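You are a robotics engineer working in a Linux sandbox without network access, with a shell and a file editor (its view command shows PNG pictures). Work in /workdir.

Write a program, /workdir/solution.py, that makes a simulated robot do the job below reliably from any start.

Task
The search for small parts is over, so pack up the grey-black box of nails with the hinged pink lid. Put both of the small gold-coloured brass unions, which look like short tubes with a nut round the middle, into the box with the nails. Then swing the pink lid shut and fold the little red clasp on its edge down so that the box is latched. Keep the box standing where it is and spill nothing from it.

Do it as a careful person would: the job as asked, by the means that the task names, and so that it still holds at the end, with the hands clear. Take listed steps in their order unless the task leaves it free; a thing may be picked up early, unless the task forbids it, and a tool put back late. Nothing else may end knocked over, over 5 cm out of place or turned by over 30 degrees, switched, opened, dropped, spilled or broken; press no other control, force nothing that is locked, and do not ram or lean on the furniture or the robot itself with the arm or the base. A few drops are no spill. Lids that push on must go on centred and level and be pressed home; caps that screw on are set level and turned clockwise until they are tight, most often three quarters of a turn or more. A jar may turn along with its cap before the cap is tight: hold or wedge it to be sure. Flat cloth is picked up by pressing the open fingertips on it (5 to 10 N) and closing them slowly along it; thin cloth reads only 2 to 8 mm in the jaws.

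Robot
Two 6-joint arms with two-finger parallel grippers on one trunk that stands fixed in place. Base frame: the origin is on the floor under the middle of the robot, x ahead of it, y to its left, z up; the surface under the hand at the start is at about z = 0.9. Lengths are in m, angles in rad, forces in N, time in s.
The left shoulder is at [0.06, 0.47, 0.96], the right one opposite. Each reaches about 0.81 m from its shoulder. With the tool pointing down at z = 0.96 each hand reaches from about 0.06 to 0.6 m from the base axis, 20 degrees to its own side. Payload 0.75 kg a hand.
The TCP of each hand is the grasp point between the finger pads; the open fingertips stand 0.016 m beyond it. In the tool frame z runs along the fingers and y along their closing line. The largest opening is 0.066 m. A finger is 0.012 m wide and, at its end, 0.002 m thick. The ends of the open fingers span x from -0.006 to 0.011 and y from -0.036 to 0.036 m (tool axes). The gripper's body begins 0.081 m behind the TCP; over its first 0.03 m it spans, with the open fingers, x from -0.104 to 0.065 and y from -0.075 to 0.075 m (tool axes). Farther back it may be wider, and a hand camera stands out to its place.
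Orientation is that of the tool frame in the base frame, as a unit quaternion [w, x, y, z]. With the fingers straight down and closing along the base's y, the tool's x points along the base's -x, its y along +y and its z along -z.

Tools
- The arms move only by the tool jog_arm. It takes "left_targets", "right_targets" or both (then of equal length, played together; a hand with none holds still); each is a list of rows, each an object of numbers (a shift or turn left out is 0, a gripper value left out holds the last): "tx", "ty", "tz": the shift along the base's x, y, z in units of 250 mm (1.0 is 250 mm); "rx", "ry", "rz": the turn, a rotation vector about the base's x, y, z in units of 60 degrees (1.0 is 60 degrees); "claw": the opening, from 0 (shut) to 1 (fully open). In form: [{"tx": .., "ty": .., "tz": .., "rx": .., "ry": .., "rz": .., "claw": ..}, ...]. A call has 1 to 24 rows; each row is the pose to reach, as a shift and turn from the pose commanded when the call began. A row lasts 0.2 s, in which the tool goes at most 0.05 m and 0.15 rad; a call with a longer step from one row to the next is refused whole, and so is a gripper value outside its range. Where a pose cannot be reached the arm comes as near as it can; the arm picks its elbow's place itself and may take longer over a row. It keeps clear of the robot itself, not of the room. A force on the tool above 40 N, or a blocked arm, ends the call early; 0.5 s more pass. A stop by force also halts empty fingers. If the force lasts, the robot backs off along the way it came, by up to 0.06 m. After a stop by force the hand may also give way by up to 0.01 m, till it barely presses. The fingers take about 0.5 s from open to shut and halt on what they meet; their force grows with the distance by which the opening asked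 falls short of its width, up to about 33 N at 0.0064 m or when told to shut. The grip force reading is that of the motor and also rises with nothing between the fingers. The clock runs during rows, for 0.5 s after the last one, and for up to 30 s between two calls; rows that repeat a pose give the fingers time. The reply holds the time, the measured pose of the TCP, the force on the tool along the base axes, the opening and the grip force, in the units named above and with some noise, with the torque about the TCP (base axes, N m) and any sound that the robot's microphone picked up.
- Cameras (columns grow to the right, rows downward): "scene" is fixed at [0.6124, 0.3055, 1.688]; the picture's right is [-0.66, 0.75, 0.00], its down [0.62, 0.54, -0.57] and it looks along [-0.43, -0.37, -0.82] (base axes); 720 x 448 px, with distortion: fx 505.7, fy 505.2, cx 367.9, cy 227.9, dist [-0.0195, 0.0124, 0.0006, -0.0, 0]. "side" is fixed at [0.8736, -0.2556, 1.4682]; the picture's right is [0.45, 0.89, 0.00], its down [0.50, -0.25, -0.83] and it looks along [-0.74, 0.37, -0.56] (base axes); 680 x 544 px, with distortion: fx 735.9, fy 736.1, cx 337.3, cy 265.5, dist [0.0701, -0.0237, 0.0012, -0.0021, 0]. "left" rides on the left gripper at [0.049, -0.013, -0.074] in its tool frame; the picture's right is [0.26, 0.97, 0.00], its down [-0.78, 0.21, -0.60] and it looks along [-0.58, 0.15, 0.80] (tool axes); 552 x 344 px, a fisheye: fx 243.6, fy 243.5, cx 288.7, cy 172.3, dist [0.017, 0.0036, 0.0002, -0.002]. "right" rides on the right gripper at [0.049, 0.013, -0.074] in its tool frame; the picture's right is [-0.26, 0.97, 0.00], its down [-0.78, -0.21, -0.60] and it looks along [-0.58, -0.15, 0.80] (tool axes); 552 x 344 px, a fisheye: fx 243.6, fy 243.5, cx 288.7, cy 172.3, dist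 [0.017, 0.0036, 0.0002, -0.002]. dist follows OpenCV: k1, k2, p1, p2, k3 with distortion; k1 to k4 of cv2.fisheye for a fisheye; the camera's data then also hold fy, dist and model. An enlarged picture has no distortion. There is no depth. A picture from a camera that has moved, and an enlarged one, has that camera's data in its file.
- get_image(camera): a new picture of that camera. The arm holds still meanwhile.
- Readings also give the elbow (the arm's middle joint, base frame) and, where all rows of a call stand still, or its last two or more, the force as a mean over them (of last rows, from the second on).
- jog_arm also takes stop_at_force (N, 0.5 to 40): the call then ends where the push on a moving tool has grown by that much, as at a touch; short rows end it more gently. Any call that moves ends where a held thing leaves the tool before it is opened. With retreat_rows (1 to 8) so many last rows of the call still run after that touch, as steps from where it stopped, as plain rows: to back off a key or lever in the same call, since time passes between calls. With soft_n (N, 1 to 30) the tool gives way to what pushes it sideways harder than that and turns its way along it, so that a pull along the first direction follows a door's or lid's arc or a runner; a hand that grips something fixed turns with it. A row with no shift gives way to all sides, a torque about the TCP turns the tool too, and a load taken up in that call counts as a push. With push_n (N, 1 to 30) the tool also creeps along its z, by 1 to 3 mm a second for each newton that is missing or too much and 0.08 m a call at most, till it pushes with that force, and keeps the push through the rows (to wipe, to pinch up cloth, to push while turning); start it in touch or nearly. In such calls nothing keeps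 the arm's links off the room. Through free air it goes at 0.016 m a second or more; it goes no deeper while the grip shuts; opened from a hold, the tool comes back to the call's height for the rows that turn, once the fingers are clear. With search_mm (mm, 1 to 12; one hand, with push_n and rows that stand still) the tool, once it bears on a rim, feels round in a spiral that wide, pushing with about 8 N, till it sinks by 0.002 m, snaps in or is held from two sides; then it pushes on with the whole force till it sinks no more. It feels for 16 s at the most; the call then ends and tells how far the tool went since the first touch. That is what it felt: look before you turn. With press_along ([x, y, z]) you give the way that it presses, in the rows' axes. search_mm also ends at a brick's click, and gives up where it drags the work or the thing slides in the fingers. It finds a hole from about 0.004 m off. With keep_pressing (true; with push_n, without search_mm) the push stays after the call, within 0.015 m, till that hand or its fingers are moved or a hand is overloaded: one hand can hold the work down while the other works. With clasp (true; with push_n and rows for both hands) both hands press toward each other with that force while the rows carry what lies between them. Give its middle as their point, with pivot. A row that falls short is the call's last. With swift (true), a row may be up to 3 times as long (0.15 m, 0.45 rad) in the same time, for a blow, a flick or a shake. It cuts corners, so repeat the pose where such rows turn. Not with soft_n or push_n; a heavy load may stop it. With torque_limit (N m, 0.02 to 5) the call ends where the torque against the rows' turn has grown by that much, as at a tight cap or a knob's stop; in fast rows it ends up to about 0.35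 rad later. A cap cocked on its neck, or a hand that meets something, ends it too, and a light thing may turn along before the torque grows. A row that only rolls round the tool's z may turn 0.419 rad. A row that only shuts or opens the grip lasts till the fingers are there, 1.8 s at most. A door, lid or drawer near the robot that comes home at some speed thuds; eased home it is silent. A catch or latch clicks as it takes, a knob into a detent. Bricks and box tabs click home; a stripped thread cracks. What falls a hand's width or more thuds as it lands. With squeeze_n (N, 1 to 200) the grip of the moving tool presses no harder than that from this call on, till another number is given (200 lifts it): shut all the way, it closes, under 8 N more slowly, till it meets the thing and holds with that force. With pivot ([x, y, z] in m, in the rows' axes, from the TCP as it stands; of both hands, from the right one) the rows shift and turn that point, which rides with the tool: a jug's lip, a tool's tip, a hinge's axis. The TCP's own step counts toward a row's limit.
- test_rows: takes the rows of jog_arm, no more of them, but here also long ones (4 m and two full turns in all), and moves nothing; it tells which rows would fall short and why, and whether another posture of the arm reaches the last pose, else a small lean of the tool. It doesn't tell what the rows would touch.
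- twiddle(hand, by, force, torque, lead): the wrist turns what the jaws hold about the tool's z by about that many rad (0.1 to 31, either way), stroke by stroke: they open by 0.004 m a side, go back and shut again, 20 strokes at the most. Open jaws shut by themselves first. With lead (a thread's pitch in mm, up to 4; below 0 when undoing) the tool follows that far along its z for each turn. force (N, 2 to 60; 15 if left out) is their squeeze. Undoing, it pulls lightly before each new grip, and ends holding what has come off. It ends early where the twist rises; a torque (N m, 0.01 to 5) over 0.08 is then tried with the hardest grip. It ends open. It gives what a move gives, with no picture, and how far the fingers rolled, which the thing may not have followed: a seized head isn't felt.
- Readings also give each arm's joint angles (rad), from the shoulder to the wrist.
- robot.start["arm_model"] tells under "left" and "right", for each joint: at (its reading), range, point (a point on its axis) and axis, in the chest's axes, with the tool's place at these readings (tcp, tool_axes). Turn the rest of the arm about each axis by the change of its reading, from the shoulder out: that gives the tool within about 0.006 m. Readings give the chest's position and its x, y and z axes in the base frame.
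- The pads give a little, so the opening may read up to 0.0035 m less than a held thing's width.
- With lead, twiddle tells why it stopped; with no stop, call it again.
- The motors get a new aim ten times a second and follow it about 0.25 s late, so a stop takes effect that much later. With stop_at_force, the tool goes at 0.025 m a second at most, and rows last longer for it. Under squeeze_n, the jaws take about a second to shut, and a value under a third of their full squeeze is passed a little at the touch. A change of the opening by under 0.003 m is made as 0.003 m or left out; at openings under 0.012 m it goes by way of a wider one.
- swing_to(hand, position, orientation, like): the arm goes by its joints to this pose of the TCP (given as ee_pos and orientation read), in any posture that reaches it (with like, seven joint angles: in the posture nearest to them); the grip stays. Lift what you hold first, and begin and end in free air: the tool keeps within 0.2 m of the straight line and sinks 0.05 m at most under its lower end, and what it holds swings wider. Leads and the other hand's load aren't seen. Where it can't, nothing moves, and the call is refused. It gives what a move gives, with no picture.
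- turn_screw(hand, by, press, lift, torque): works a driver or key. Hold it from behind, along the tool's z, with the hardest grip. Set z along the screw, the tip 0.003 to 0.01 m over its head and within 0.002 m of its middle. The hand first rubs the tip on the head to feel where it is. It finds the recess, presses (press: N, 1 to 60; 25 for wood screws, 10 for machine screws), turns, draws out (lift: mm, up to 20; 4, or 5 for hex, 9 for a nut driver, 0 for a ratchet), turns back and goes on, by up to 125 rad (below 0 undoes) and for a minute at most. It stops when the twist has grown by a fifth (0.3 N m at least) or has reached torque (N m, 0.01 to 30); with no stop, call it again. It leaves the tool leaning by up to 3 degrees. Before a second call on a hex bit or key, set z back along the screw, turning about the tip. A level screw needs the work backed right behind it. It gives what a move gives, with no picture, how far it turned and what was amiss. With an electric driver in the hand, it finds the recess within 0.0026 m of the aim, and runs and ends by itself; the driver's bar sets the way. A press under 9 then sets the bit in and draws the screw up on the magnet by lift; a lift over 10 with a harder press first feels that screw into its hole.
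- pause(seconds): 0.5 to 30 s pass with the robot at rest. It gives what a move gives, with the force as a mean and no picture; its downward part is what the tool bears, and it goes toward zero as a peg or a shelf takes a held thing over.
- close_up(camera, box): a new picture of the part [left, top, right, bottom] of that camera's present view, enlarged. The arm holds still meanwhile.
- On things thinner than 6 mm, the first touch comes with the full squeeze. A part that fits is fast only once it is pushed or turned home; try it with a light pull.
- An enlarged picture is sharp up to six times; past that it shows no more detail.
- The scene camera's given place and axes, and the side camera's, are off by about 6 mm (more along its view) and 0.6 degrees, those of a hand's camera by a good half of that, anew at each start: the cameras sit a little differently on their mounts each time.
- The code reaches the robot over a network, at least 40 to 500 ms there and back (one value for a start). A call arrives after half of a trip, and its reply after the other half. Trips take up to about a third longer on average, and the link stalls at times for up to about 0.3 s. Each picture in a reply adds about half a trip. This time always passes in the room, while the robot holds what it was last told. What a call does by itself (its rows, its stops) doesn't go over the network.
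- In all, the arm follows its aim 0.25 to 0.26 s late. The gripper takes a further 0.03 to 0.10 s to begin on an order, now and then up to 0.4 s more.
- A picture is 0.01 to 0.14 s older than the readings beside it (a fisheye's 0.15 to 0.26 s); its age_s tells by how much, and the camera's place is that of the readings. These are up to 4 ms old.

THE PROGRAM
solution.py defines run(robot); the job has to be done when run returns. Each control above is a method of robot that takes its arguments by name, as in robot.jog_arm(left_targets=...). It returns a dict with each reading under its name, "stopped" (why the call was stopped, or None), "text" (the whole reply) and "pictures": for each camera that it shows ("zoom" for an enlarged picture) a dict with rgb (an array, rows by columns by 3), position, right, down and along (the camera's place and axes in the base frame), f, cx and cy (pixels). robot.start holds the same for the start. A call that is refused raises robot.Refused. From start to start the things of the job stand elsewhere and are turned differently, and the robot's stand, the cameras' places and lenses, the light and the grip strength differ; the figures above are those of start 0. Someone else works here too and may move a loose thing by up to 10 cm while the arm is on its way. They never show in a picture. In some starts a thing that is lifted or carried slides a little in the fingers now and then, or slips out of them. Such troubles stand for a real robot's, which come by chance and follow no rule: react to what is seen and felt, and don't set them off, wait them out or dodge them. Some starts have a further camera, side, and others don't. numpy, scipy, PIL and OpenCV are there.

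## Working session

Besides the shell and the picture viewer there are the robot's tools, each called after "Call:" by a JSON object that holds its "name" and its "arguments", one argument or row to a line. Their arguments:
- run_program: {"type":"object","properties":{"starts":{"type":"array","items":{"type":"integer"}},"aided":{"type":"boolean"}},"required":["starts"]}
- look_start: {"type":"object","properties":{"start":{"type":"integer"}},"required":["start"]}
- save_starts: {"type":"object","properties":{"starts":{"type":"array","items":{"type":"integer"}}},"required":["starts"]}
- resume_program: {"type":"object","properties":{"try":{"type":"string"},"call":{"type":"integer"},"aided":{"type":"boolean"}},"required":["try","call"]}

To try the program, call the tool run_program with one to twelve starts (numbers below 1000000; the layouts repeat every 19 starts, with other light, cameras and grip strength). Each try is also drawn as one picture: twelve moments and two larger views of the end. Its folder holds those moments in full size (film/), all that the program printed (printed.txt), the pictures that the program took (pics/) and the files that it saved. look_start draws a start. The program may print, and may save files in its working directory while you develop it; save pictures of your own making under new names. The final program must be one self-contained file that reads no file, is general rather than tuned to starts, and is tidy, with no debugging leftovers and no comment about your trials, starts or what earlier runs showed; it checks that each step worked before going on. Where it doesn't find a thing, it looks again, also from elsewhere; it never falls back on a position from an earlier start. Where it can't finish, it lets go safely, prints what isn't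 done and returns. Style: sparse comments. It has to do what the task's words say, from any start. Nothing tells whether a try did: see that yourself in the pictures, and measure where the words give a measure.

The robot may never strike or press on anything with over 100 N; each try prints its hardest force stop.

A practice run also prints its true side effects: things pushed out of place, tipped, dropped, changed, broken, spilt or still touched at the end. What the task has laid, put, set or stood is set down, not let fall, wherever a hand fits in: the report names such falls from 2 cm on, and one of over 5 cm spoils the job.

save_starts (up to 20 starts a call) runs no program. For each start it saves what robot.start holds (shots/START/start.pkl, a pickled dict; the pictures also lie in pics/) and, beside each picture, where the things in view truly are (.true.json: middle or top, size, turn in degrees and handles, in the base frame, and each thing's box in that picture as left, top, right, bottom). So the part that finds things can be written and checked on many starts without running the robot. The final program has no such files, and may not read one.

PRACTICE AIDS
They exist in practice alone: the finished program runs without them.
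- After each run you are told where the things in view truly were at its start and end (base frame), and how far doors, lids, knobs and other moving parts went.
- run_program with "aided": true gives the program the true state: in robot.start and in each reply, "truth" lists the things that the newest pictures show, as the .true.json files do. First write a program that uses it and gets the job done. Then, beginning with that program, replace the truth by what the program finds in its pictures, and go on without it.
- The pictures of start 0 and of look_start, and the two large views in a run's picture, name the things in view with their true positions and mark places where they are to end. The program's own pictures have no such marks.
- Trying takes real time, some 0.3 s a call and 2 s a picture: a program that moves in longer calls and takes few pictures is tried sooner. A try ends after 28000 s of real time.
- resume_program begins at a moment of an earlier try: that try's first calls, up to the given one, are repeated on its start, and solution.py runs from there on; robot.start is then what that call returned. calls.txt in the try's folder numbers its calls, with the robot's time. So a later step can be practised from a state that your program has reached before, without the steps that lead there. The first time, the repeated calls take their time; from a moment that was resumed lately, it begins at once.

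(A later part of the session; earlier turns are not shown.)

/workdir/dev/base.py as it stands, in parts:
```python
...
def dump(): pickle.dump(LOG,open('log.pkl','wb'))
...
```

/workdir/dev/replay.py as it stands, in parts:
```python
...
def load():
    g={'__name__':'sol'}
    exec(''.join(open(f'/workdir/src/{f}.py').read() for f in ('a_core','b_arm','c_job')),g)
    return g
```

View /workdir/v/heap.png

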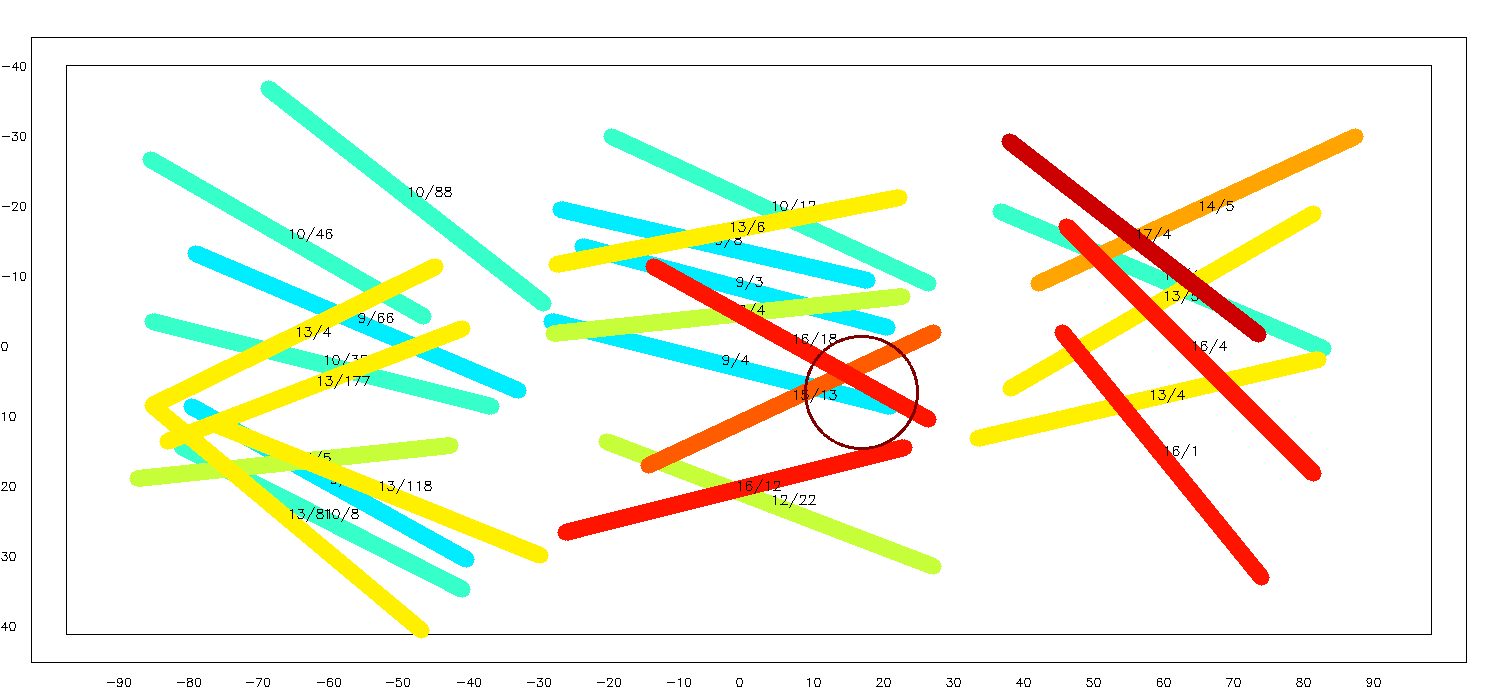

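View /workdir/v/a.png

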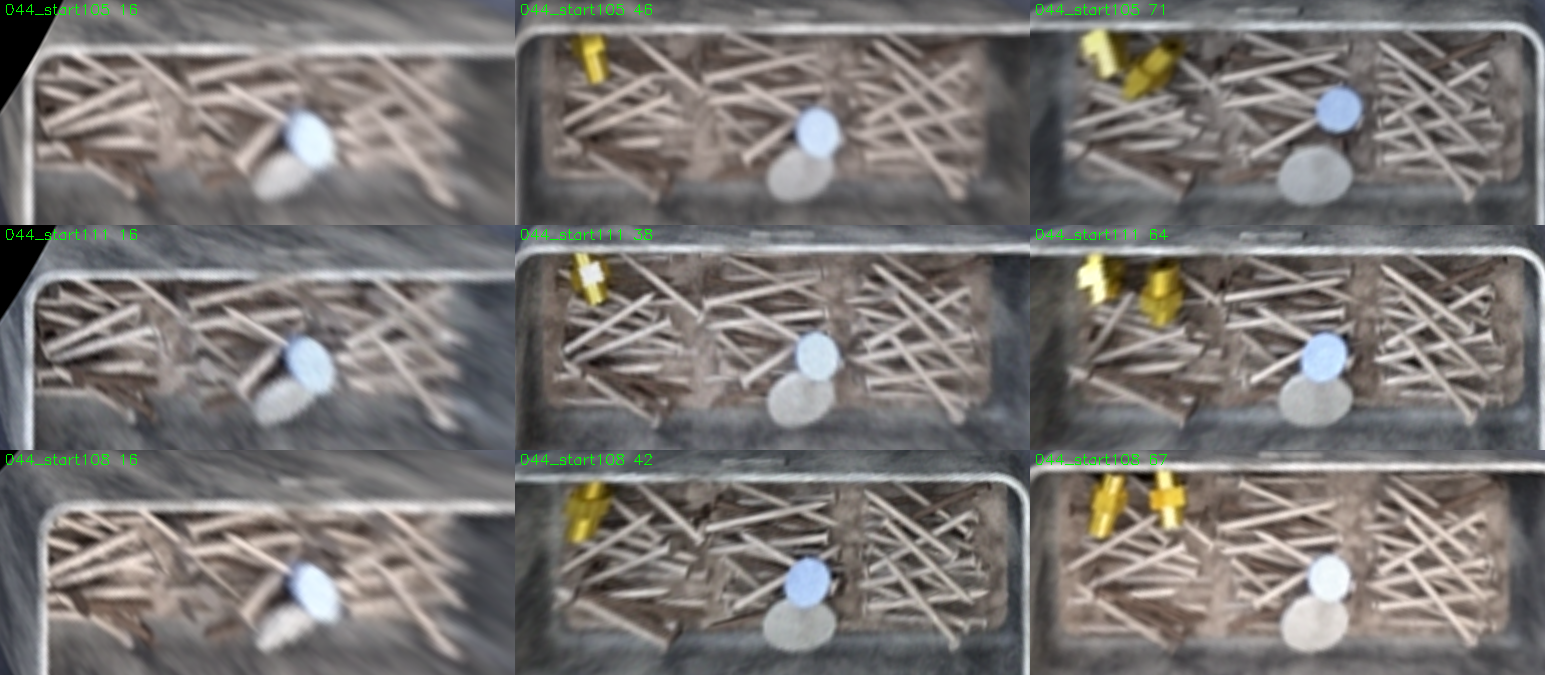

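```bash
cd /workdir && cat dev/replay.py; ls runs | tail -75 | tr '\n' ' '; python3 - <<'E'
import json,glob,numpy as np
for s in range(200,219):
    f=glob.glob(f'shots/{s}/pics/*scene*.true.json')
    T=json.load(open(f[0])); T=T['things'] if isinstance(T,dict) else T
    b=[t for t in T if t['name']=='nail box'][0]
    us=[t for t in T if 'union' in t['name']]
    L,R=np.array([.06,.47]),np.array([.06,-.47])
    print(s%19,b['centre'][:2],[(np.round(u['centre'][:2],3).tolist(),int(u['yaw']%180),round(np.linalg.norm(u['centre'][:2]-L),2),round(np.linalg.norm(u['centre'][:2]-R),2)) for u in us])
E
```

```text
import pickle,sys,numpy as np
class Done(Exception): pass
class Fake:
    class Refused(Exception): pass
    def __init__(s,path,upto=10**9):
        s.L=pickle.load(open(path,'rb')); s.start=s.L[0][2]; s.i=0; s.upto=upto
    def __getattr__(s,name):
        def call(**k):
            if s.i>=min(s.upto,len(s.L)-1): raise Done
            s.i+=1
            assert s.L[s.i][0]==name,(s.i,name,s.L[s.i][0])
            return s.L[s.i][2]
        return call
def load():
    g={'__name__':'sol'}
    exec(''.join(open(f'/workdir/src/{f}.py').read() for f in ('a_core','b_arm','c_job')),g)
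    return g
014_start0 015_start0 016_start0 016_start10 016_start15 017_start10 017_start18 018_start1 019_start18 020_start18 021_start18 022_start18 023_start18 024_start18 025_start18 026_start0 027_start18 028_start18 029_start12 029_start17 029_start4 029_start5 030_start18 031_start18 032_start0 032_start1 032_start2 032_start3 032_start6 032_start7 032_start8 032_start9 033_start1 033_start11 033_start13 033_start14 033_start15 033_start16 033_start3 033_start4 034_start1 034_start10 034_start12 034_start17 034_start18 034_start5 034_start6 034_start7 035_start1 035_start18 035_start2 035_start7 035_start8 035_start9 036_start100 036_start101 036_start102 036_start103 036_start104 036_start105 036_start106 036_start107 044_start105 044_start106 044_start108 044_start109 044_start110 044_start111 044_start112 044_start113 045_start111 046_start111 047_start111 048_start111 049_start105 10 [0.408, -0.08] [([0.556, 0.176], 77, np.float64(0.58), np.float64(0.81)), ([0.463, -0.251], 51, np.float64(0.83), np.float64(0.46))]
11 [0.359, -0.03] [([0.414, 0.192], 29, np.float64(0.45), np.float64(0.75)), ([0.285, -0.256], 97, np.float64(0.76), np.float64(0.31))]
12 [0.359, -0.08] [([0.276, 0.006], 150, np.float64(0.51), np.float64(0.52)), ([0.407, -0.321], 112, np.float64(0.86), np.float64(0.38))]
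13 [0.359, -0.03] [([0.43, 0.174], 4, np.float64(0.47), np.float64(0.74)), ([0.335, -0.252], 60, np.float64(0.77), np.float64(0.35))]
14 [0.359, -0.03] [([0.444, 0.167], 166, np.float64(0.49), np.float64(0.74)), ([0.283, -0.197], 25, np.float64(0.7), np.float64(0.35))]
15 [0.359, -0.03] [([0.487, 0.133], 16, np.float64(0.54), np.float64(0.74)), ([0.506, -0.137], 111, np.float64(0.75), np.float64(0.56))]
16 [0.409, -0.08] [([0.445, 0.083], 14, np.float64(0.55), np.float64(0.67)), ([0.453, -0.233], 54, np.float64(0.81), np.float64(0.46))]
17 [0.359, -0.03] [([0.276, 0.191], 67, np.float64(0.35), np.float64(0.7)), ([0.381, -0.269], 68, np.float64(0.81), np.float64(0.38))]
18 [0.409, -0.08] [([0.543, 0.136], 24, np.float64(0.59), np.float64(0.77)), ([0.441, -0.314], 146, np.float64(0.87), np.float64(0.41))]
0 [0.359, -0.03] [([0.422, 0.201], 118, np.float64(0.45), np.float64(0.76)), ([0.323, -0.183], 96, np.float64(0.7), np.float64(0.39))]
1 [0.359, -0.03] [([0.385, 0.223], 48, np.float64(0.41), np.float64(0.77)), ([0.351, -0.216], 177, np.float64(0.75), np.float64(0.39))]
2 [0.359, -0.03] [([0.33, 0.119], 16, np.float64(0.44), np.float64(0.65)), ([0.463, -0.224], 1, np.float64(0.8), np.float64(0.47))]
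3 [0.359, -0.03] [([0.476, 0.153], 37, np.float64(0.52), np.float64(0.75)), ([0.324, -0.199], 66, np.float64(0.72), np.float64(0.38))]
4 [0.408, -0.08] [([0.434, 0.201], 117, np.float64(0.46), np.float64(0.77)), ([0.403, -0.255], 64, np.float64(0.8), np.float64(0.4))]
5 [0.359, -0.03] [([0.276, 0.144], 147, np.float64(0.39), np.float64(0.65)), ([0.411, -0.196], 86, np.float64(0.75), np.float64(0.45))]
6 [0.359, -0.03] [([0.292, 0.22], 113, np.float64(0.34), np.float64(0.73)), ([0.318, -0.181], 15, np.float64(0.7), np.float64(0.39))]
7 [0.359, -0.03] [([0.459, 0.125], 20, np.float64(0.53), np.float64(0.72)), ([0.496, -0.213], 62, np.float64(0.81), np.float64(0.51))]
8 [0.358, -0.08] [([0.295, 0.067], 93, np.float64(0.47), np.float64(0.59)), ([0.367, -0.244], 104, np.float64(0.78), np.float64(0.38))]
9 [0.359, -0.03] [([0.335, 0.156], 113, np.float64(0.42), np.float64(0.68)), ([0.381, -0.324], 123, np.float64(0.86), np.float64(0.35))]
```

```bash
cd /workdir && python3 - <<'E'
import json,glob,numpy as np,cv2
ims=[]
for s in range(200,219):
    f=glob.glob(f'shots/{s}/pics/*scene*.true.json')
    T=json.load(open(f[0])); T=T['things'] if isinstance(T,dict) else T
    b=[t for t in T if t['name']=='nail box'][0]
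    o=[(t['name'],np.round(t['centre'],2).tolist()) for t in T if 'nail' not in t['name'] and 'union' not in t['name'] and 'disc' not in t['name']]
    if s<203: print(s%19,o)
    else: print(s%19,[x for x in o if 'vice' not in x[0]])
    im=cv2.imread(f[0].replace('.true.json','.png')); 
    if s%19 in (10,12,18,0): ims.append(im)
cv2.imwrite('v/a.png',np.vstack([np.hstack(ims[:2]),np.hstack(ims[2:])]))
E
```

```text
10 []
11 []
12 []
13 []
14 []
15 []
16 []
17 []
18 []
0 []
1 []
2 []
3 []
4 []
5 []
6 []
7 []
8 []
9 []
```

View /workdir/v/a.png

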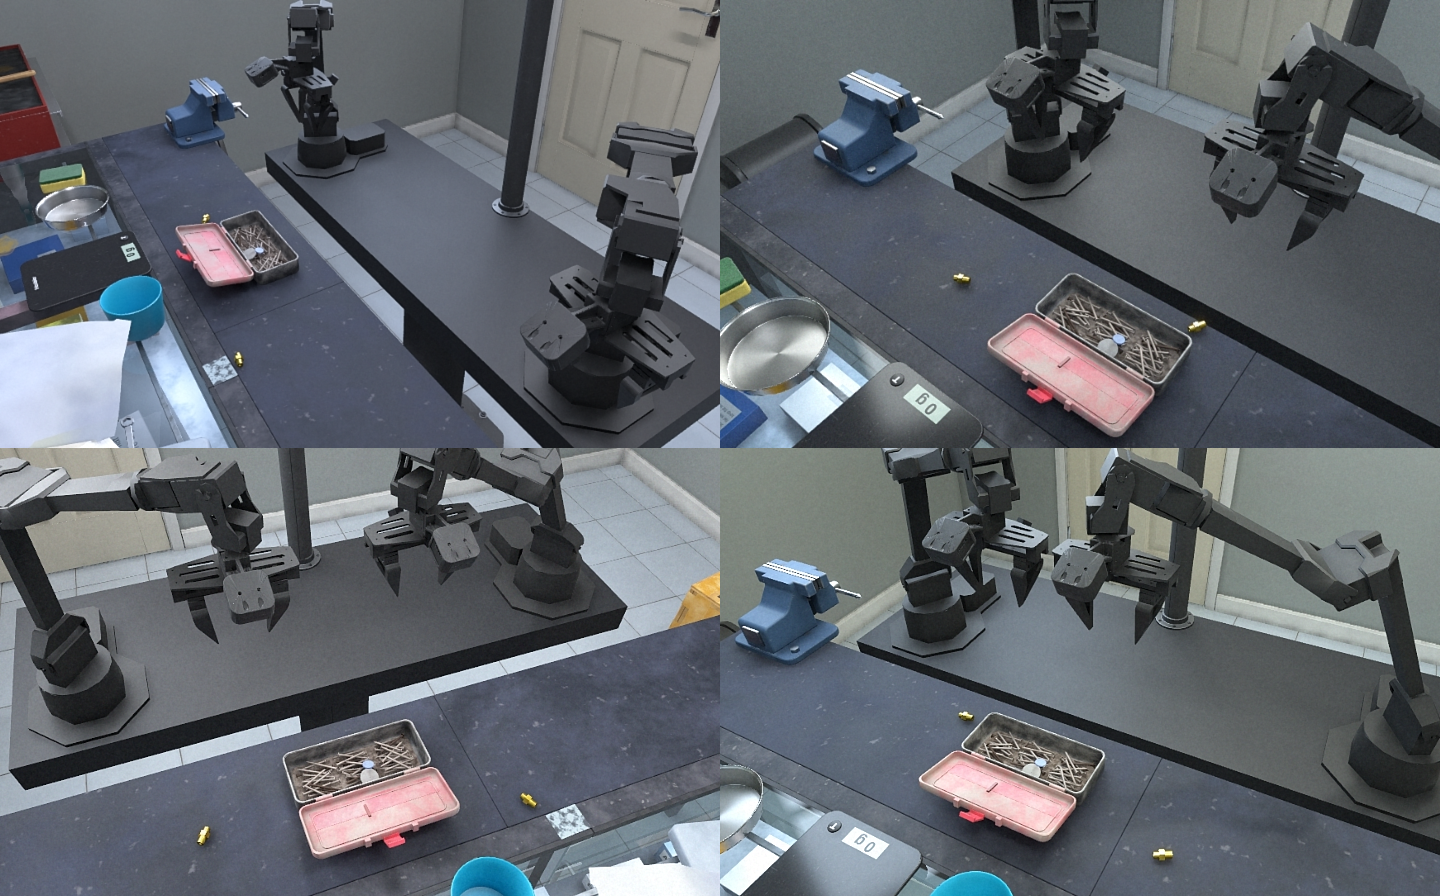

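```bash
cd /workdir && ls runs/018_start1 runs/018_start1/pics | head -40; ls runs/*/snap* 2>/dev/null | head; ls v | head -50
```

```text
runs/018_start1:
calls.txt
film
film.png
log.pkl
pics
printed.txt
solution.py
things.pkl
top0.pkl
top1.pkl
top2.pkl

runs/018_start1/pics:
000_left.json
000_left.png
000_right.json
000_right.png
000_scene.json
000_scene.png
000_side.json
000_side.png
002_scene.json
002_scene.png
003_side.json
003_side.png
007_right.json
007_right.png
011_right.json
011_right.png
015_right.json
015_right.png
016_zoom.json
016_zoom.png
017_zoom.json
017_zoom.png
018_zoom.json
018_zoom.png
019_zoom.json
019_zoom.png
runs/012_start0/snap_00.png
runs/012_start0/snap_04.png
runs/012_start0/snap_08.png
runs/012_start0/snap_12.png
runs/012_start0/snap_16.png
runs/012_start0/snap_20.png
runs/012_start0/snap_24.png
runs/012_start0/snap_28.png
runs/012_start0/snap_32.png
runs/013_start0/snap_63.png
a.png
b.png
g1.txt
g2.txt
heap.png
```

```bash
cd /workdir && cat dev/x_top.py; python3 - <<'E'
import pickle,numpy as np
for k in range(3):
    t=pickle.load(open(f'runs/018_start1/top{k}.pkl','rb')); print(type(t), [type(x) for x in t] if isinstance(t,(list,tuple)) else getattr(t,'shape',None) or list(t))
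E
cat runs/018_start1/calls.txt | head -30
```

```text
import sys; sys.path.insert(0,'dev')
from replay import *
import cv2
g=load(); globals().update(g)
T=pickle.load(open('runs/018_start1/things.pkl','rb'))
c0=np.array([0.359,-0.03,0.9])
rows=[]
for (n,c),t in T.items():
    if 'box' in n or 'union' in n: continue
    rows.append((n,((np.array(c)-c0)*1e3).round(),t['yaw'],t['tilt'],t['size'],t['foot_top_z']))
for r in sorted(rows,key=lambda r:r[1][1]): print(r)
k=7
xs,ys=np.meshgrid(np.arange(-50,50,1/k),np.arange(-108,108,1/k),indexing='ij')
out=np.zeros(xs.shape+(3,))
for i,yc in enumerate((-60,0,60)):
    rgb,p,R,f,c,dist,x=pickle.load(open(f'runs/018_start1/top{i}.pkl','rb'))
    v=View.__new__(View); v.rgb,v.p,v.R,v.f,v.c,v.dist,v.fisheye=rgb,p,R,f,c,dist,True
    b=Belief(); b.x=x
    print(b.to_box(p))
    uv=v.project(b.to_base(np.dstack([xs,ys,0*xs+9])/1e3))
    im=np.dstack([sample(rgb[...,j],uv,3) for j in range(3)])
    m=(np.abs(ys-yc)<=30)|((yc!=0)&(ys*np.sign(yc)>60))
    out[m]=im[m]
out=out.clip(0,255).astype(np.uint8); o2=out.copy()
for n,c,yaw,tilt,size,ft in rows:
    d=np.array([np.cos(np.radians(yaw)),np.sin(np.radians(yaw))])*size[0]*500
    P=lambda q:(int((q[1]+108)*k),int((q[0]+50)*k))
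    top=(ft[1]-0.9)*1e3
    col=tuple(int(a) for a in cv2.applyColorMap(np.uint8([[np.clip((top-8)/14,0,1)*255]]),cv2.COLORMAP_JET)[0,0][::-1])
    cv2.line(o2,P(c[:2]-d),P(c[:2]+d),col,3); cv2.putText(o2,f'{top:.0f}',P(c[:2]),0,0.5,(255,255,255),2)
cv2.imwrite('v/a.png',np.vstack([out,o2])[...,::-1])
<class 'tuple'> [<class 'numpy.ndarray'>, <class 'numpy.ndarray'>, <class 'numpy.ndarray'>, <class 'numpy.ndarray'>, <class 'numpy.ndarray'>, <class 'numpy.ndarray'>, <class 'numpy.ndarray'>]
<class 'tuple'> [<class 'numpy.ndarray'>, <class 'numpy.ndarray'>, <class 'numpy.ndarray'>, <class 'numpy.ndarray'>, <class 'numpy.ndarray'>, <class 'numpy.ndarray'>, <class 'numpy.ndarray'>]
<class 'tuple'> [<class 'numpy.ndarray'>, <class 'numpy.ndarray'>, <class 'numpy.ndarray'>, <class 'numpy.ndarray'>, <class 'numpy.ndarray'>, <class 'numpy.ndarray'>, <class 'numpy.ndarray'>]
1 3.6 s jog_arm
2 3.7 s get_image
3 3.8 s get_image
4 8.1 s jog_arm
5 9.2 s jog_arm
6 9.3 s get_image
7 13.6 s jog_arm
8 14.5 s jog_arm
9 14.6 s get_image
10 18.8 s jog_arm
11 19.7 s jog_arm
12 19.8 s get_image
13 20.2 s close_up
14 20.3 s close_up
15 20.4 s close_up
16 20.5 s close_up
17 20.6 s close_up
18 20.7 s close_up
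19 22.3 s jog_arm
20 23.3 s jog_arm
21 23.4 s get_image
22 23.9 s close_up
23 23.9 s close_up
24 24.0 s close_up
25 24.1 s close_up
26 24.2 s close_up
27 24.3 s close_up
28 26.0 s jog_arm
29 26.9 s jog_arm
30 27.0 s get_image
```

```bash
cd /workdir && python3 dev/x_top.py | tail -16 && ls -la v/a.png
```

```text
('rusty nail', array([-9., -2.,  9.]), -105.0, 3, [0.045, 0.006, 0.006], [0.905, 0.914])
('rusty nail', array([22.,  3., 12.]), 69.0, 22, [0.05, 0.006, 0.006], [0.904, 0.92])
('rusty nail', array([-20.,   3.,  10.]), 65.0, 12, [0.05, 0.006, 0.006], [0.904, 0.915])
('rusty nail', array([-1.,  6., 16.]), -119.0, 18, [0.045, 0.006, 0.006], [0.911, 0.92])
('rusty nail', array([ 7.,  6., 15.]), 115.0, 13, [0.045, 0.006, 0.006], [0.906, 0.923])
('blue plastic disc', array([ 6., 16., 19.]), -84.0, 15, [0.016, 0.017, 0.002], [0.915, 0.923])
('rusty nail', array([-16.,  55.,  17.]), -128.0, 4, [0.045, 0.006, 0.006], [0.912, 0.922])
('rusty nail', array([ 7., 57., 13.]), -77.0, 4, [0.05, 0.006, 0.006], [0.909, 0.916])
('rusty nail', array([-7., 59., 13.]), 120.0, 5, [0.05, 0.006, 0.006], [0.91, 0.916])
('rusty nail', array([15., 59., 16.]), -141.0, 1, [0.045, 0.006, 0.006], [0.912, 0.919])
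('rusty nail', array([-10.,  59.,  10.]), 67.0, 4, [0.05, 0.006, 0.006], [0.905, 0.915])
('rusty nail', array([ 0., 63., 16.]), 45.0, 4, [0.05, 0.006, 0.006], [0.912, 0.92])
('rusty nail', array([-20.,  64.,  14.]), -65.0, 5, [0.05, 0.006, 0.006], [0.91, 0.917])
[-0.04818959 -0.05547113  0.18923131]
[-0.06364549 -0.00830362  0.18267248]
[-0.07563674  0.02464647  0.17498139]
-rw-r--r-- 1 agent agent 1951289 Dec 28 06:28 v/a.png
```

View /workdir/v/a.png

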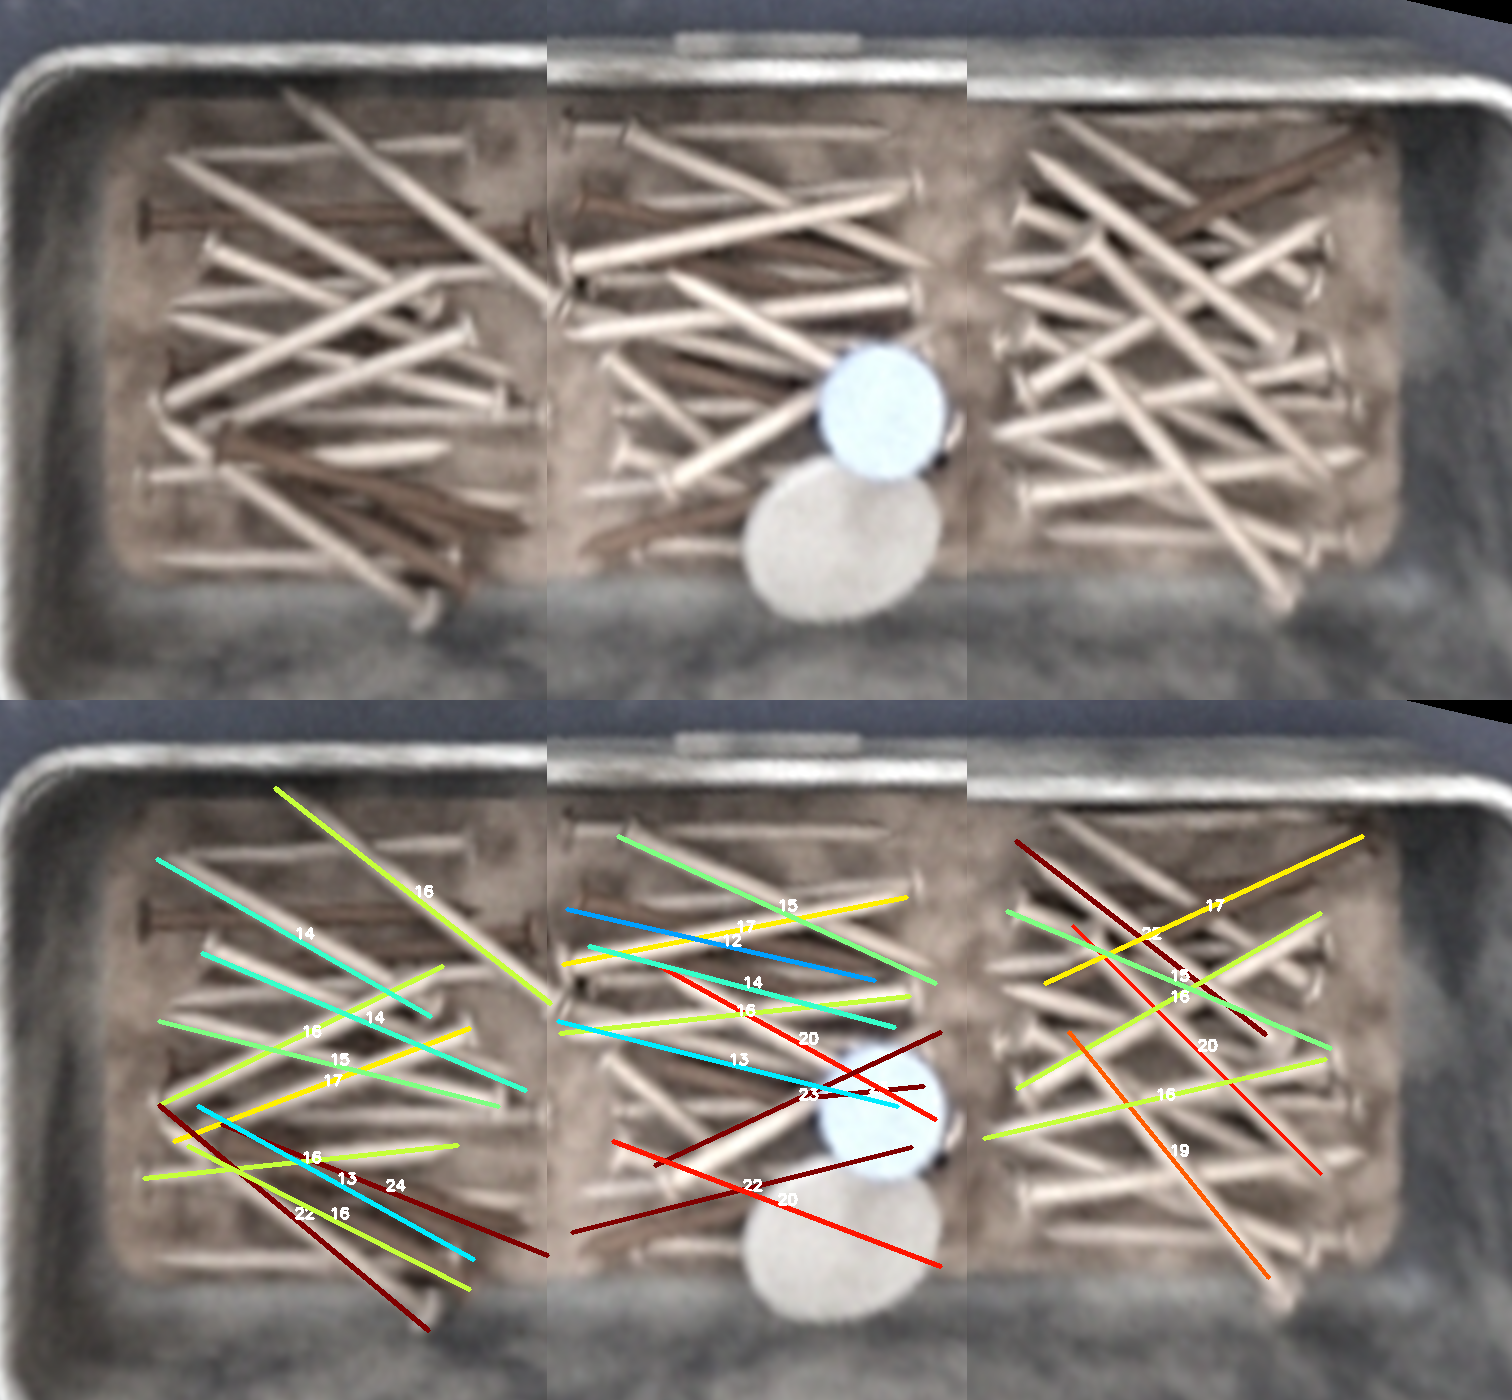

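```bash
cd /workdir && python3 - <<'E'
import json,glob,numpy as np,pickle
ref=[]
def add(T):
    b=[t for t in T if t['name']=='nail box']
    if not b: return
    b=b[0]
    for t in T:
        if 'box' in t['name'] or 'union' in t['name'] or 'vice' in t['name']: continue
        p=(np.array(t['centre'])-[*b['centre'][:2],0.9])*1e3
        if abs(p[0])>50 or abs(p[1])>110: continue
        m=[r for r in ref if r[0]==t['name'] and np.linalg.norm(r[1]-p)<2.6 and abs((r[2]-t['yaw']+180)%360-180)<6]
        if m: m[0][5]+=1
        else: ref.append([t['name'],p,t['yaw'],t.get('tilt'),t['size'],1])
for f in glob.glob('shots/*/pics/*.true.json'):
    T=json.load(open(f)); add(T['things'] if isinstance(T,dict) else T)
for f in glob.glob('runs/03[2-5]_*/log.pkl'):
    L=pickle.load(open(f,'rb'))
    for l in L[:16]:
        if 'truth' in l[2]: add(l[2]['truth'])
print(len(ref))
for r in sorted(ref,key=lambda r:(round(r[1][1]/60),r[1][0])): print(r[0][:6],r[1].round().astype(int).tolist(),r[2],r[3],r[4][0],r[5])
pickle.dump(ref,open('dev/heap.pkl','wb'))
E
```

```text
37
rusty  [-26, -63, 6] -87.0 2 0.045 674
rusty  [-21, -49, 10] -128.0 88 0.05 522
rusty  [-17, -64, 6] 91.0 2 0.05 612
rusty  [-15, -66, 10] -120.0 46 0.045 728
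rusty  [-11, -56, 6] -82.0 2 0.05 326
rusty  [-7, -61, 6] -84.0 2 0.05 334
rusty  [-3, -56, 9] 67.0 66 0.05 460
rusty  [-1, -65, 13] 116.0 4 0.045 657
rusty  [3, -61, 10] -104.0 32 0.05 419
rusty  [3, -62, 6] 95.0 2 0.045 221
rusty  [6, -62, 13] -69.0 177 0.045 538
rusty  [16, -65, 12] 96.0 5 0.045 259
rusty  [21, -53, 13] 68.0 118 0.05 3
rusty  [24, -66, 13] -130.0 81 0.05 110
rusty  [-29, -4, 6] 89.0 2 0.05 18
rusty  [-19, 3, 10] 65.0 12 0.05 20
rusty  [-19, 1, 6] -85.0 2 0.045 8
rusty  [-17, -3, 13] 101.0 6 0.05 47
rusty  [-14, -5, 9] 77.0 8 0.045 20
rusty  [-9, -2, 9] -105.0 3 0.045 9
rusty  [-5, -3, 12] -84.0 4 0.05 15
rusty  [-1, 6, 16] -119.0 18 0.045 18
blue p [6, 16, 19] -84.0 15 0.016 18
rusty  [7, 6, 15] 115.0 13 0.045 12
rusty  [21, -2, 16] -76.0 12 0.05 5
rusty  [-31, 62, 6] -88.0 2 0.05 639
rusty  [-21, 60, 9] -124.0 2 0.045 607
rusty  [-20, 64, 14] -65.0 5 0.05 714
rusty  [-20, 60, 6] 93.0 2 0.045 509
rusty  [-16, 55, 17] -128.0 4 0.045 682
rusty  [-10, 59, 10] 67.0 4 0.05 525
rusty  [-10, 57, 6] -85.0 2 0.05 372
rusty  [-7, 60, 13] 120.0 5 0.05 567
rusty  [-1, 59, 9] -106.0 3 0.05 354
rusty  [0, 63, 16] 45.0 4 0.05 631
rusty  [7, 57, 13] -77.0 4 0.05 419
rusty  [15, 59, 16] -141.0 1 0.045 20
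```

```bash
cd /workdir && python3 dev/n1.py runs/034_* runs/035_* runs/033_* 2>&1 | sed 's/ lownan//' | cut -c1-170
```

```text
Still running in the background as job /tmp/bash_jobs.1000/b2acccf76ad5 (pid 9076).
```

```bash
cd /workdir && nproc; top -b -n1 | head -12; cat /tmp/bash_jobs.1000/b2acccf76ad5/stdout | head
```

```text
2
top - 06:38:53 up  7:51,  0 users,  load average: 1.07, 0.98, 0.84
Tasks: 85 total, 2 running, 83 sleep, 0 d-sleep, 0 stopped, 0 zombie
%Cpu(s): 51.2 us,  0.0 sy,  0.0 ni, 48.8 id,  0.0 wa,  0.0 hi,  0.0 si,  0.0 st 
MiB Mem :   3984.7 total,   3138.5 free,    468.0 used,    610.6 buff/cache     
MiB Swap:      0.0 total,      0.0 free,      0.0 used.   3516.8 avail Mem 

  PID USER      PR  NI    VIRT    RES    SHR S  %CPU  %MEM     TIME+ COMMAND
 9078 agent     20   0  609552 155432  52240 R  99.0   3.8   9:40.27 python3.13
    1 root      10 -10   66492  13836   9984 S   0.0   0.3   1:25.05 process_a+
    2 root      20   0       0      0      0 S   0.0   0.0   0:00.00 kthreadd
    3 root      20   0       0      0      0 S   0.0   0.0   0:00.00 pool_work+
    4 root       0 -20       0      0      0 I   0.0   0.0   0:00.00 kworker/R+
```

```bash
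cat /tmp/bash_jobs.1000/b2acccf76ad5/stdout
```

```text
341 r [-26,-74,20] t0 F5 U [-24,-75,26] y173 b17 > [-25,-73,15] y177 b1 N (-2,-65) y116 t4 | = | (-4,-68) y121 t45 | (-4,-68) y122 t47
341 l [-24,-42,9] t23 F8 U [-24,-38,18] y162 b6 > [-25,-38,14] y169 b4 N -
3410 r [-24,-73,18] t1 F6 U [-24,-75,25] y13 b19 > [-25,-75,14] y25 b3 N (-1,-65) y116 t4 | = | (-2,-66) y118 t2 | =
3410 l [-21,-49,24] t40 F-0 U [-16,-49,30] y147 b19 > [-21,-54,17] y147 b7 N - | (-2,-66) y118 t2 | (0,-65) y110 t2 | -
3412 r [-15,-77,20] t0 F6 U [-14,-78,26] y92 b19 > [-16,-80,17] y101 b6 N (-2,-65) y116 t4 | = | (-2,-65) y117 t3 | =
3412 l [-20,-56,25] t40 F3 U [-19,-53,31] y162 b19 > [-22,-57,17] y157 b11 N - | (-2,-65) y117 t3 | (-1,-65) y111 t3 | -
3417 l [-24,-78,26] t30 F-0 U [-22,-76,33] y179 b24 > [-26,-74,16] y1 b6 N (-2,-65) y116 t4 | = | (-1,-71) y129 t3 | =
3417 r [-24,-47,22] t0 F6 U [-20,-47,28] y10 b22 > [-25,-47,17] y14 b5 N (-1,-71) y129 t3 | = | (-2,-71) y129 t3 | =
3418 r [-25,-74,20] t0 F6 U [-21,-75,25] y179 b15 > [-26,-73,16] y171 b5 N (-2,-65) y116 t4 | = | (-3,-66) y122 t11 | (-3,-66) y122 t8
3418 l [-20,-50,24] t40 F-0 U [-16,-51,28] y153 b18 > [-20,-56,18] y148 b11 N - | (-3,-66) y122 t8 | (-1,-65) y113 t2 | -
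345 r [-16,-79,21] t0 F7 U [-15,-78,26] y82 b20 > [-19,-80,17] y76 b9 N (-2,-65) y116 t4 | = | (-2,-66) y117 t4 | =
345 l [-25,-56,25] t25 F-4 U [-23,-54,33] y179 b22 > [-23,-57,17] y5 b11 N (-2,-66) y117 t4 | = | (-1,-65) y111 t4 | =
346 l [-20,-79,24] t35 F-2 U [-22,-75,31] y166 b18 > [-25,-74,16] y159 b7 N (-2,-65) y116 t4 | = | (-4,-67) y127 t2 | =
346 r [-19,-52,20] t0 F6 U [-17,-53,25] y9 b14 > [-26,-50,16] y176 b5 N (-4,-67) y127 t2 | = | (1,-74) y124 t3 | (1,-74) y124 t8
347 l [-26,-79,25] t30 F-3 U [-25,-76,31] y179 b21 > [-25,-77,14] y6 b4 N (-2,-65) y116 t4 | (-1,-65) y116 t5 | (-3,-67) y126 t7 | =
347 r [-14,-47,21] t1 F4 U [-9,-49,28] y10 b21 > [-8,-49,21] y7 b12 N (-3,-67) y126 t7 | = | (-4,-67) y125 t8 | =
351 r [-23,-73,18] t0 low19 F6 U [-22,-74,26] y173 b18 > [-25,-73,15] y179 b4 N (-2,-65) y116 t4 | = | (-2,-67) y122 t4 | =
351 l [-25,-46,24] t26 low22 F6 U [-25,-42,31] y2 b19 > [-26,-43,17] y2 b8 N (-2,-67) y122 t4 | - | (-3,-67) y123 t4 | =
3518 r [-24,-73,19] t0 low20 F5 U [-23,-75,25] y164 b17 > [-26,-72,15] y169 b4 N (-2,-65) y116 t4 | = | (-3,-66) y121 t6 | =
3518 l [-19,-51,27] t40 low25 F7 U [-13,-53,29] y153 b19 > [-14,-59,16] y149 b3 N (-3,-66) y121 t6 | = | (0,-67) y116 t2 | =
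352 l [-24,-79,25] t30 low21 F4 U [-24,-76,28] y11 b16 > [-26,-77,14] y179 b4 N (-2,-65) y116 t4 | = | (-3,-67) y125 t4 | =
352 r [-21,-51,19] t0 low20 F6 U [-19,-52,27] y174 b20 > [-25,-50,17] y172 b6 N (-3,-67) y125 t4 | = | (-2,-66) y120 t48 | =
357 l [-22,-77,22] t30 low20 F7 U [-22,-74,28] y179 b18 > [-26,-76,15] y3 b4 N (-2,-65) y116 t4 | = | (-2,-66) y121 t6 | =
357 r [-14,-45,19] t0 low20 F6 U [-10,-47,26] y11 b19 > [-10,-46,19] y11 b12 N (-2,-66) y121 t6 | = | (-1,-67) y117 t10 | =
358 l [-22,-77,26] t40 low23 F5 U [-22,-74,32] y166 b19 > [-26,-76,16] y159 b7 N (-1,-65) y116 t4 | = | (-1,-65) y118 t7 | =
358 r [-19,-52,20] t0 low21 F7 U [-18,-52,27] y170 b21 > [-18,-53,19] y169 b10 N (-1,-65) y118 t7 | = | (0,-65) y117 t2 | =
359 l [-20,-79,26] t35 low24 F6 U [-20,-74,35] y166 b22 > [-27,-72,16] y179 b10 N (-2,-65) y116 t4 | = | (-3,-66) y120 t2 | =
359 r [-24,-46,20] t0 low19 F5 U [-23,-48,27] y175 b20 > [-26,-47,16] y179 b6 N (-3,-66) y120 t2 | = | (-1,-67) y119 t2 | (-2,-67) y119 t2
331 r [-25,-73,21] t0 F6 U [-22,-75,29] y173 b22 > [-26,-73,15] y4 b4 N (-2,-65) y116 t4 | = | (-3,-67) y124 t4 | =
331 l [-16,-77,30] t35 F-1 U [-19,-72,36] y4 b23 > [-25,-71,28] y171 b15 N (-3,-67) y124 t4 | = | (-3,-68) y125 t9 | =
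3311 l [-24,-78,25] t30 F-3 U [-25,-71,28] y178 b17 > [-25,-73,15] y0 b4 N (-2,-65) y116 t4 | = | (-2,-66) y120 t4 | (-2,-66) y120 t5
3311 r [-14,-78,26] t1 F9 U [-13,-78,30] y96 b21 > [-11,-91,15] y8 b3 N (-2,-66) y120 t5 | = | (-1,-67) y121 t3 | =
3313 r [-24,-75,22] t0 F6 U [-22,-76,30] y7 b23 > [-25,-75,15] y15 b3 N (-2,-65) y116 t4 | = | (-2,-66) y119 t3 | (-2,-66) y119 t4
3313 l [-20,-49,26] t25 F-2 U [-21,-46,33] y0 b22 > [-26,-48,15] y2 b6 N - | (-2,-66) y119 t4 | (-1,-67) y115 t4 | -
3314 l [-25,-77,30] t30 F-3 U [-24,-74,36] y179 b25 > [-25,-73,16] y177 b5 N (-2,-65) y116 t4 | = | (-3,-67) y125 t3 | =
3314 r [-15,-51,24] t0 F6 U [-12,-52,31] y8 b24 > [-13,-52,18] y2 b10 N (-3,-67) y125 t3 | = | (-10,-70) y122 t10 | =
3315 r [-21,-80,22] t5 F7 U [-21,-80,26] y94 b13 > [-21,-86,11] y81 b2 N (-2,-65) y116 t4 | = | (-2,-66) y119 t6 | =
3315 l [-25,-56,26] t25 F-2 U [-25,-53,32] y2 b19 > [-28,-53,17] y179 b10 N (-2,-66) y119 t6
3316 l [-24,-73,25] t40 F-3 U [-23,-71,32] y159 b22 > [-26,-73,15] y158 b5 N (-2,-65) y116 t4 | = | (-3,-66) y121 t3 | (-3,-66) y121 t4
3316 r [-15,-80,22] t0 F2 U [-13,-79,30] y72 b23 > [-26,-73,16] y158 b8 N (-3,-66) y121 t4 | (-3,-66) y121 t2 | (-1,-65) y114 t4 | =
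333 l [-24,-79,27] t30 F-2 U [-26,-74,33] y175 b22 > [-26,-74,17] y176 b5 N (-2,-65) y116 t4 | = | (-2,-66) y122 t3 | =
333 r [-21,-51,24] t0 F7 U [-17,-51,31] y10 b25 > [-25,-47,17] y176 b5 N (-2,-66) y122 t3 | = | (0,-69) y117 t4 | (0,-69) y117 t3
334 r [-25,-74,24] t0 F7 U [-21,-75,31] y0 b25 > [-26,-74,14] y2 b4 N (-1,-65) y116 t4 | = | (-3,-67) y117 t44 | =
334 l [-26,-47,28] t40 F-3 U [-25,-40,31] y170 b17 > [-24,-38,13] y166 b1 N -
```

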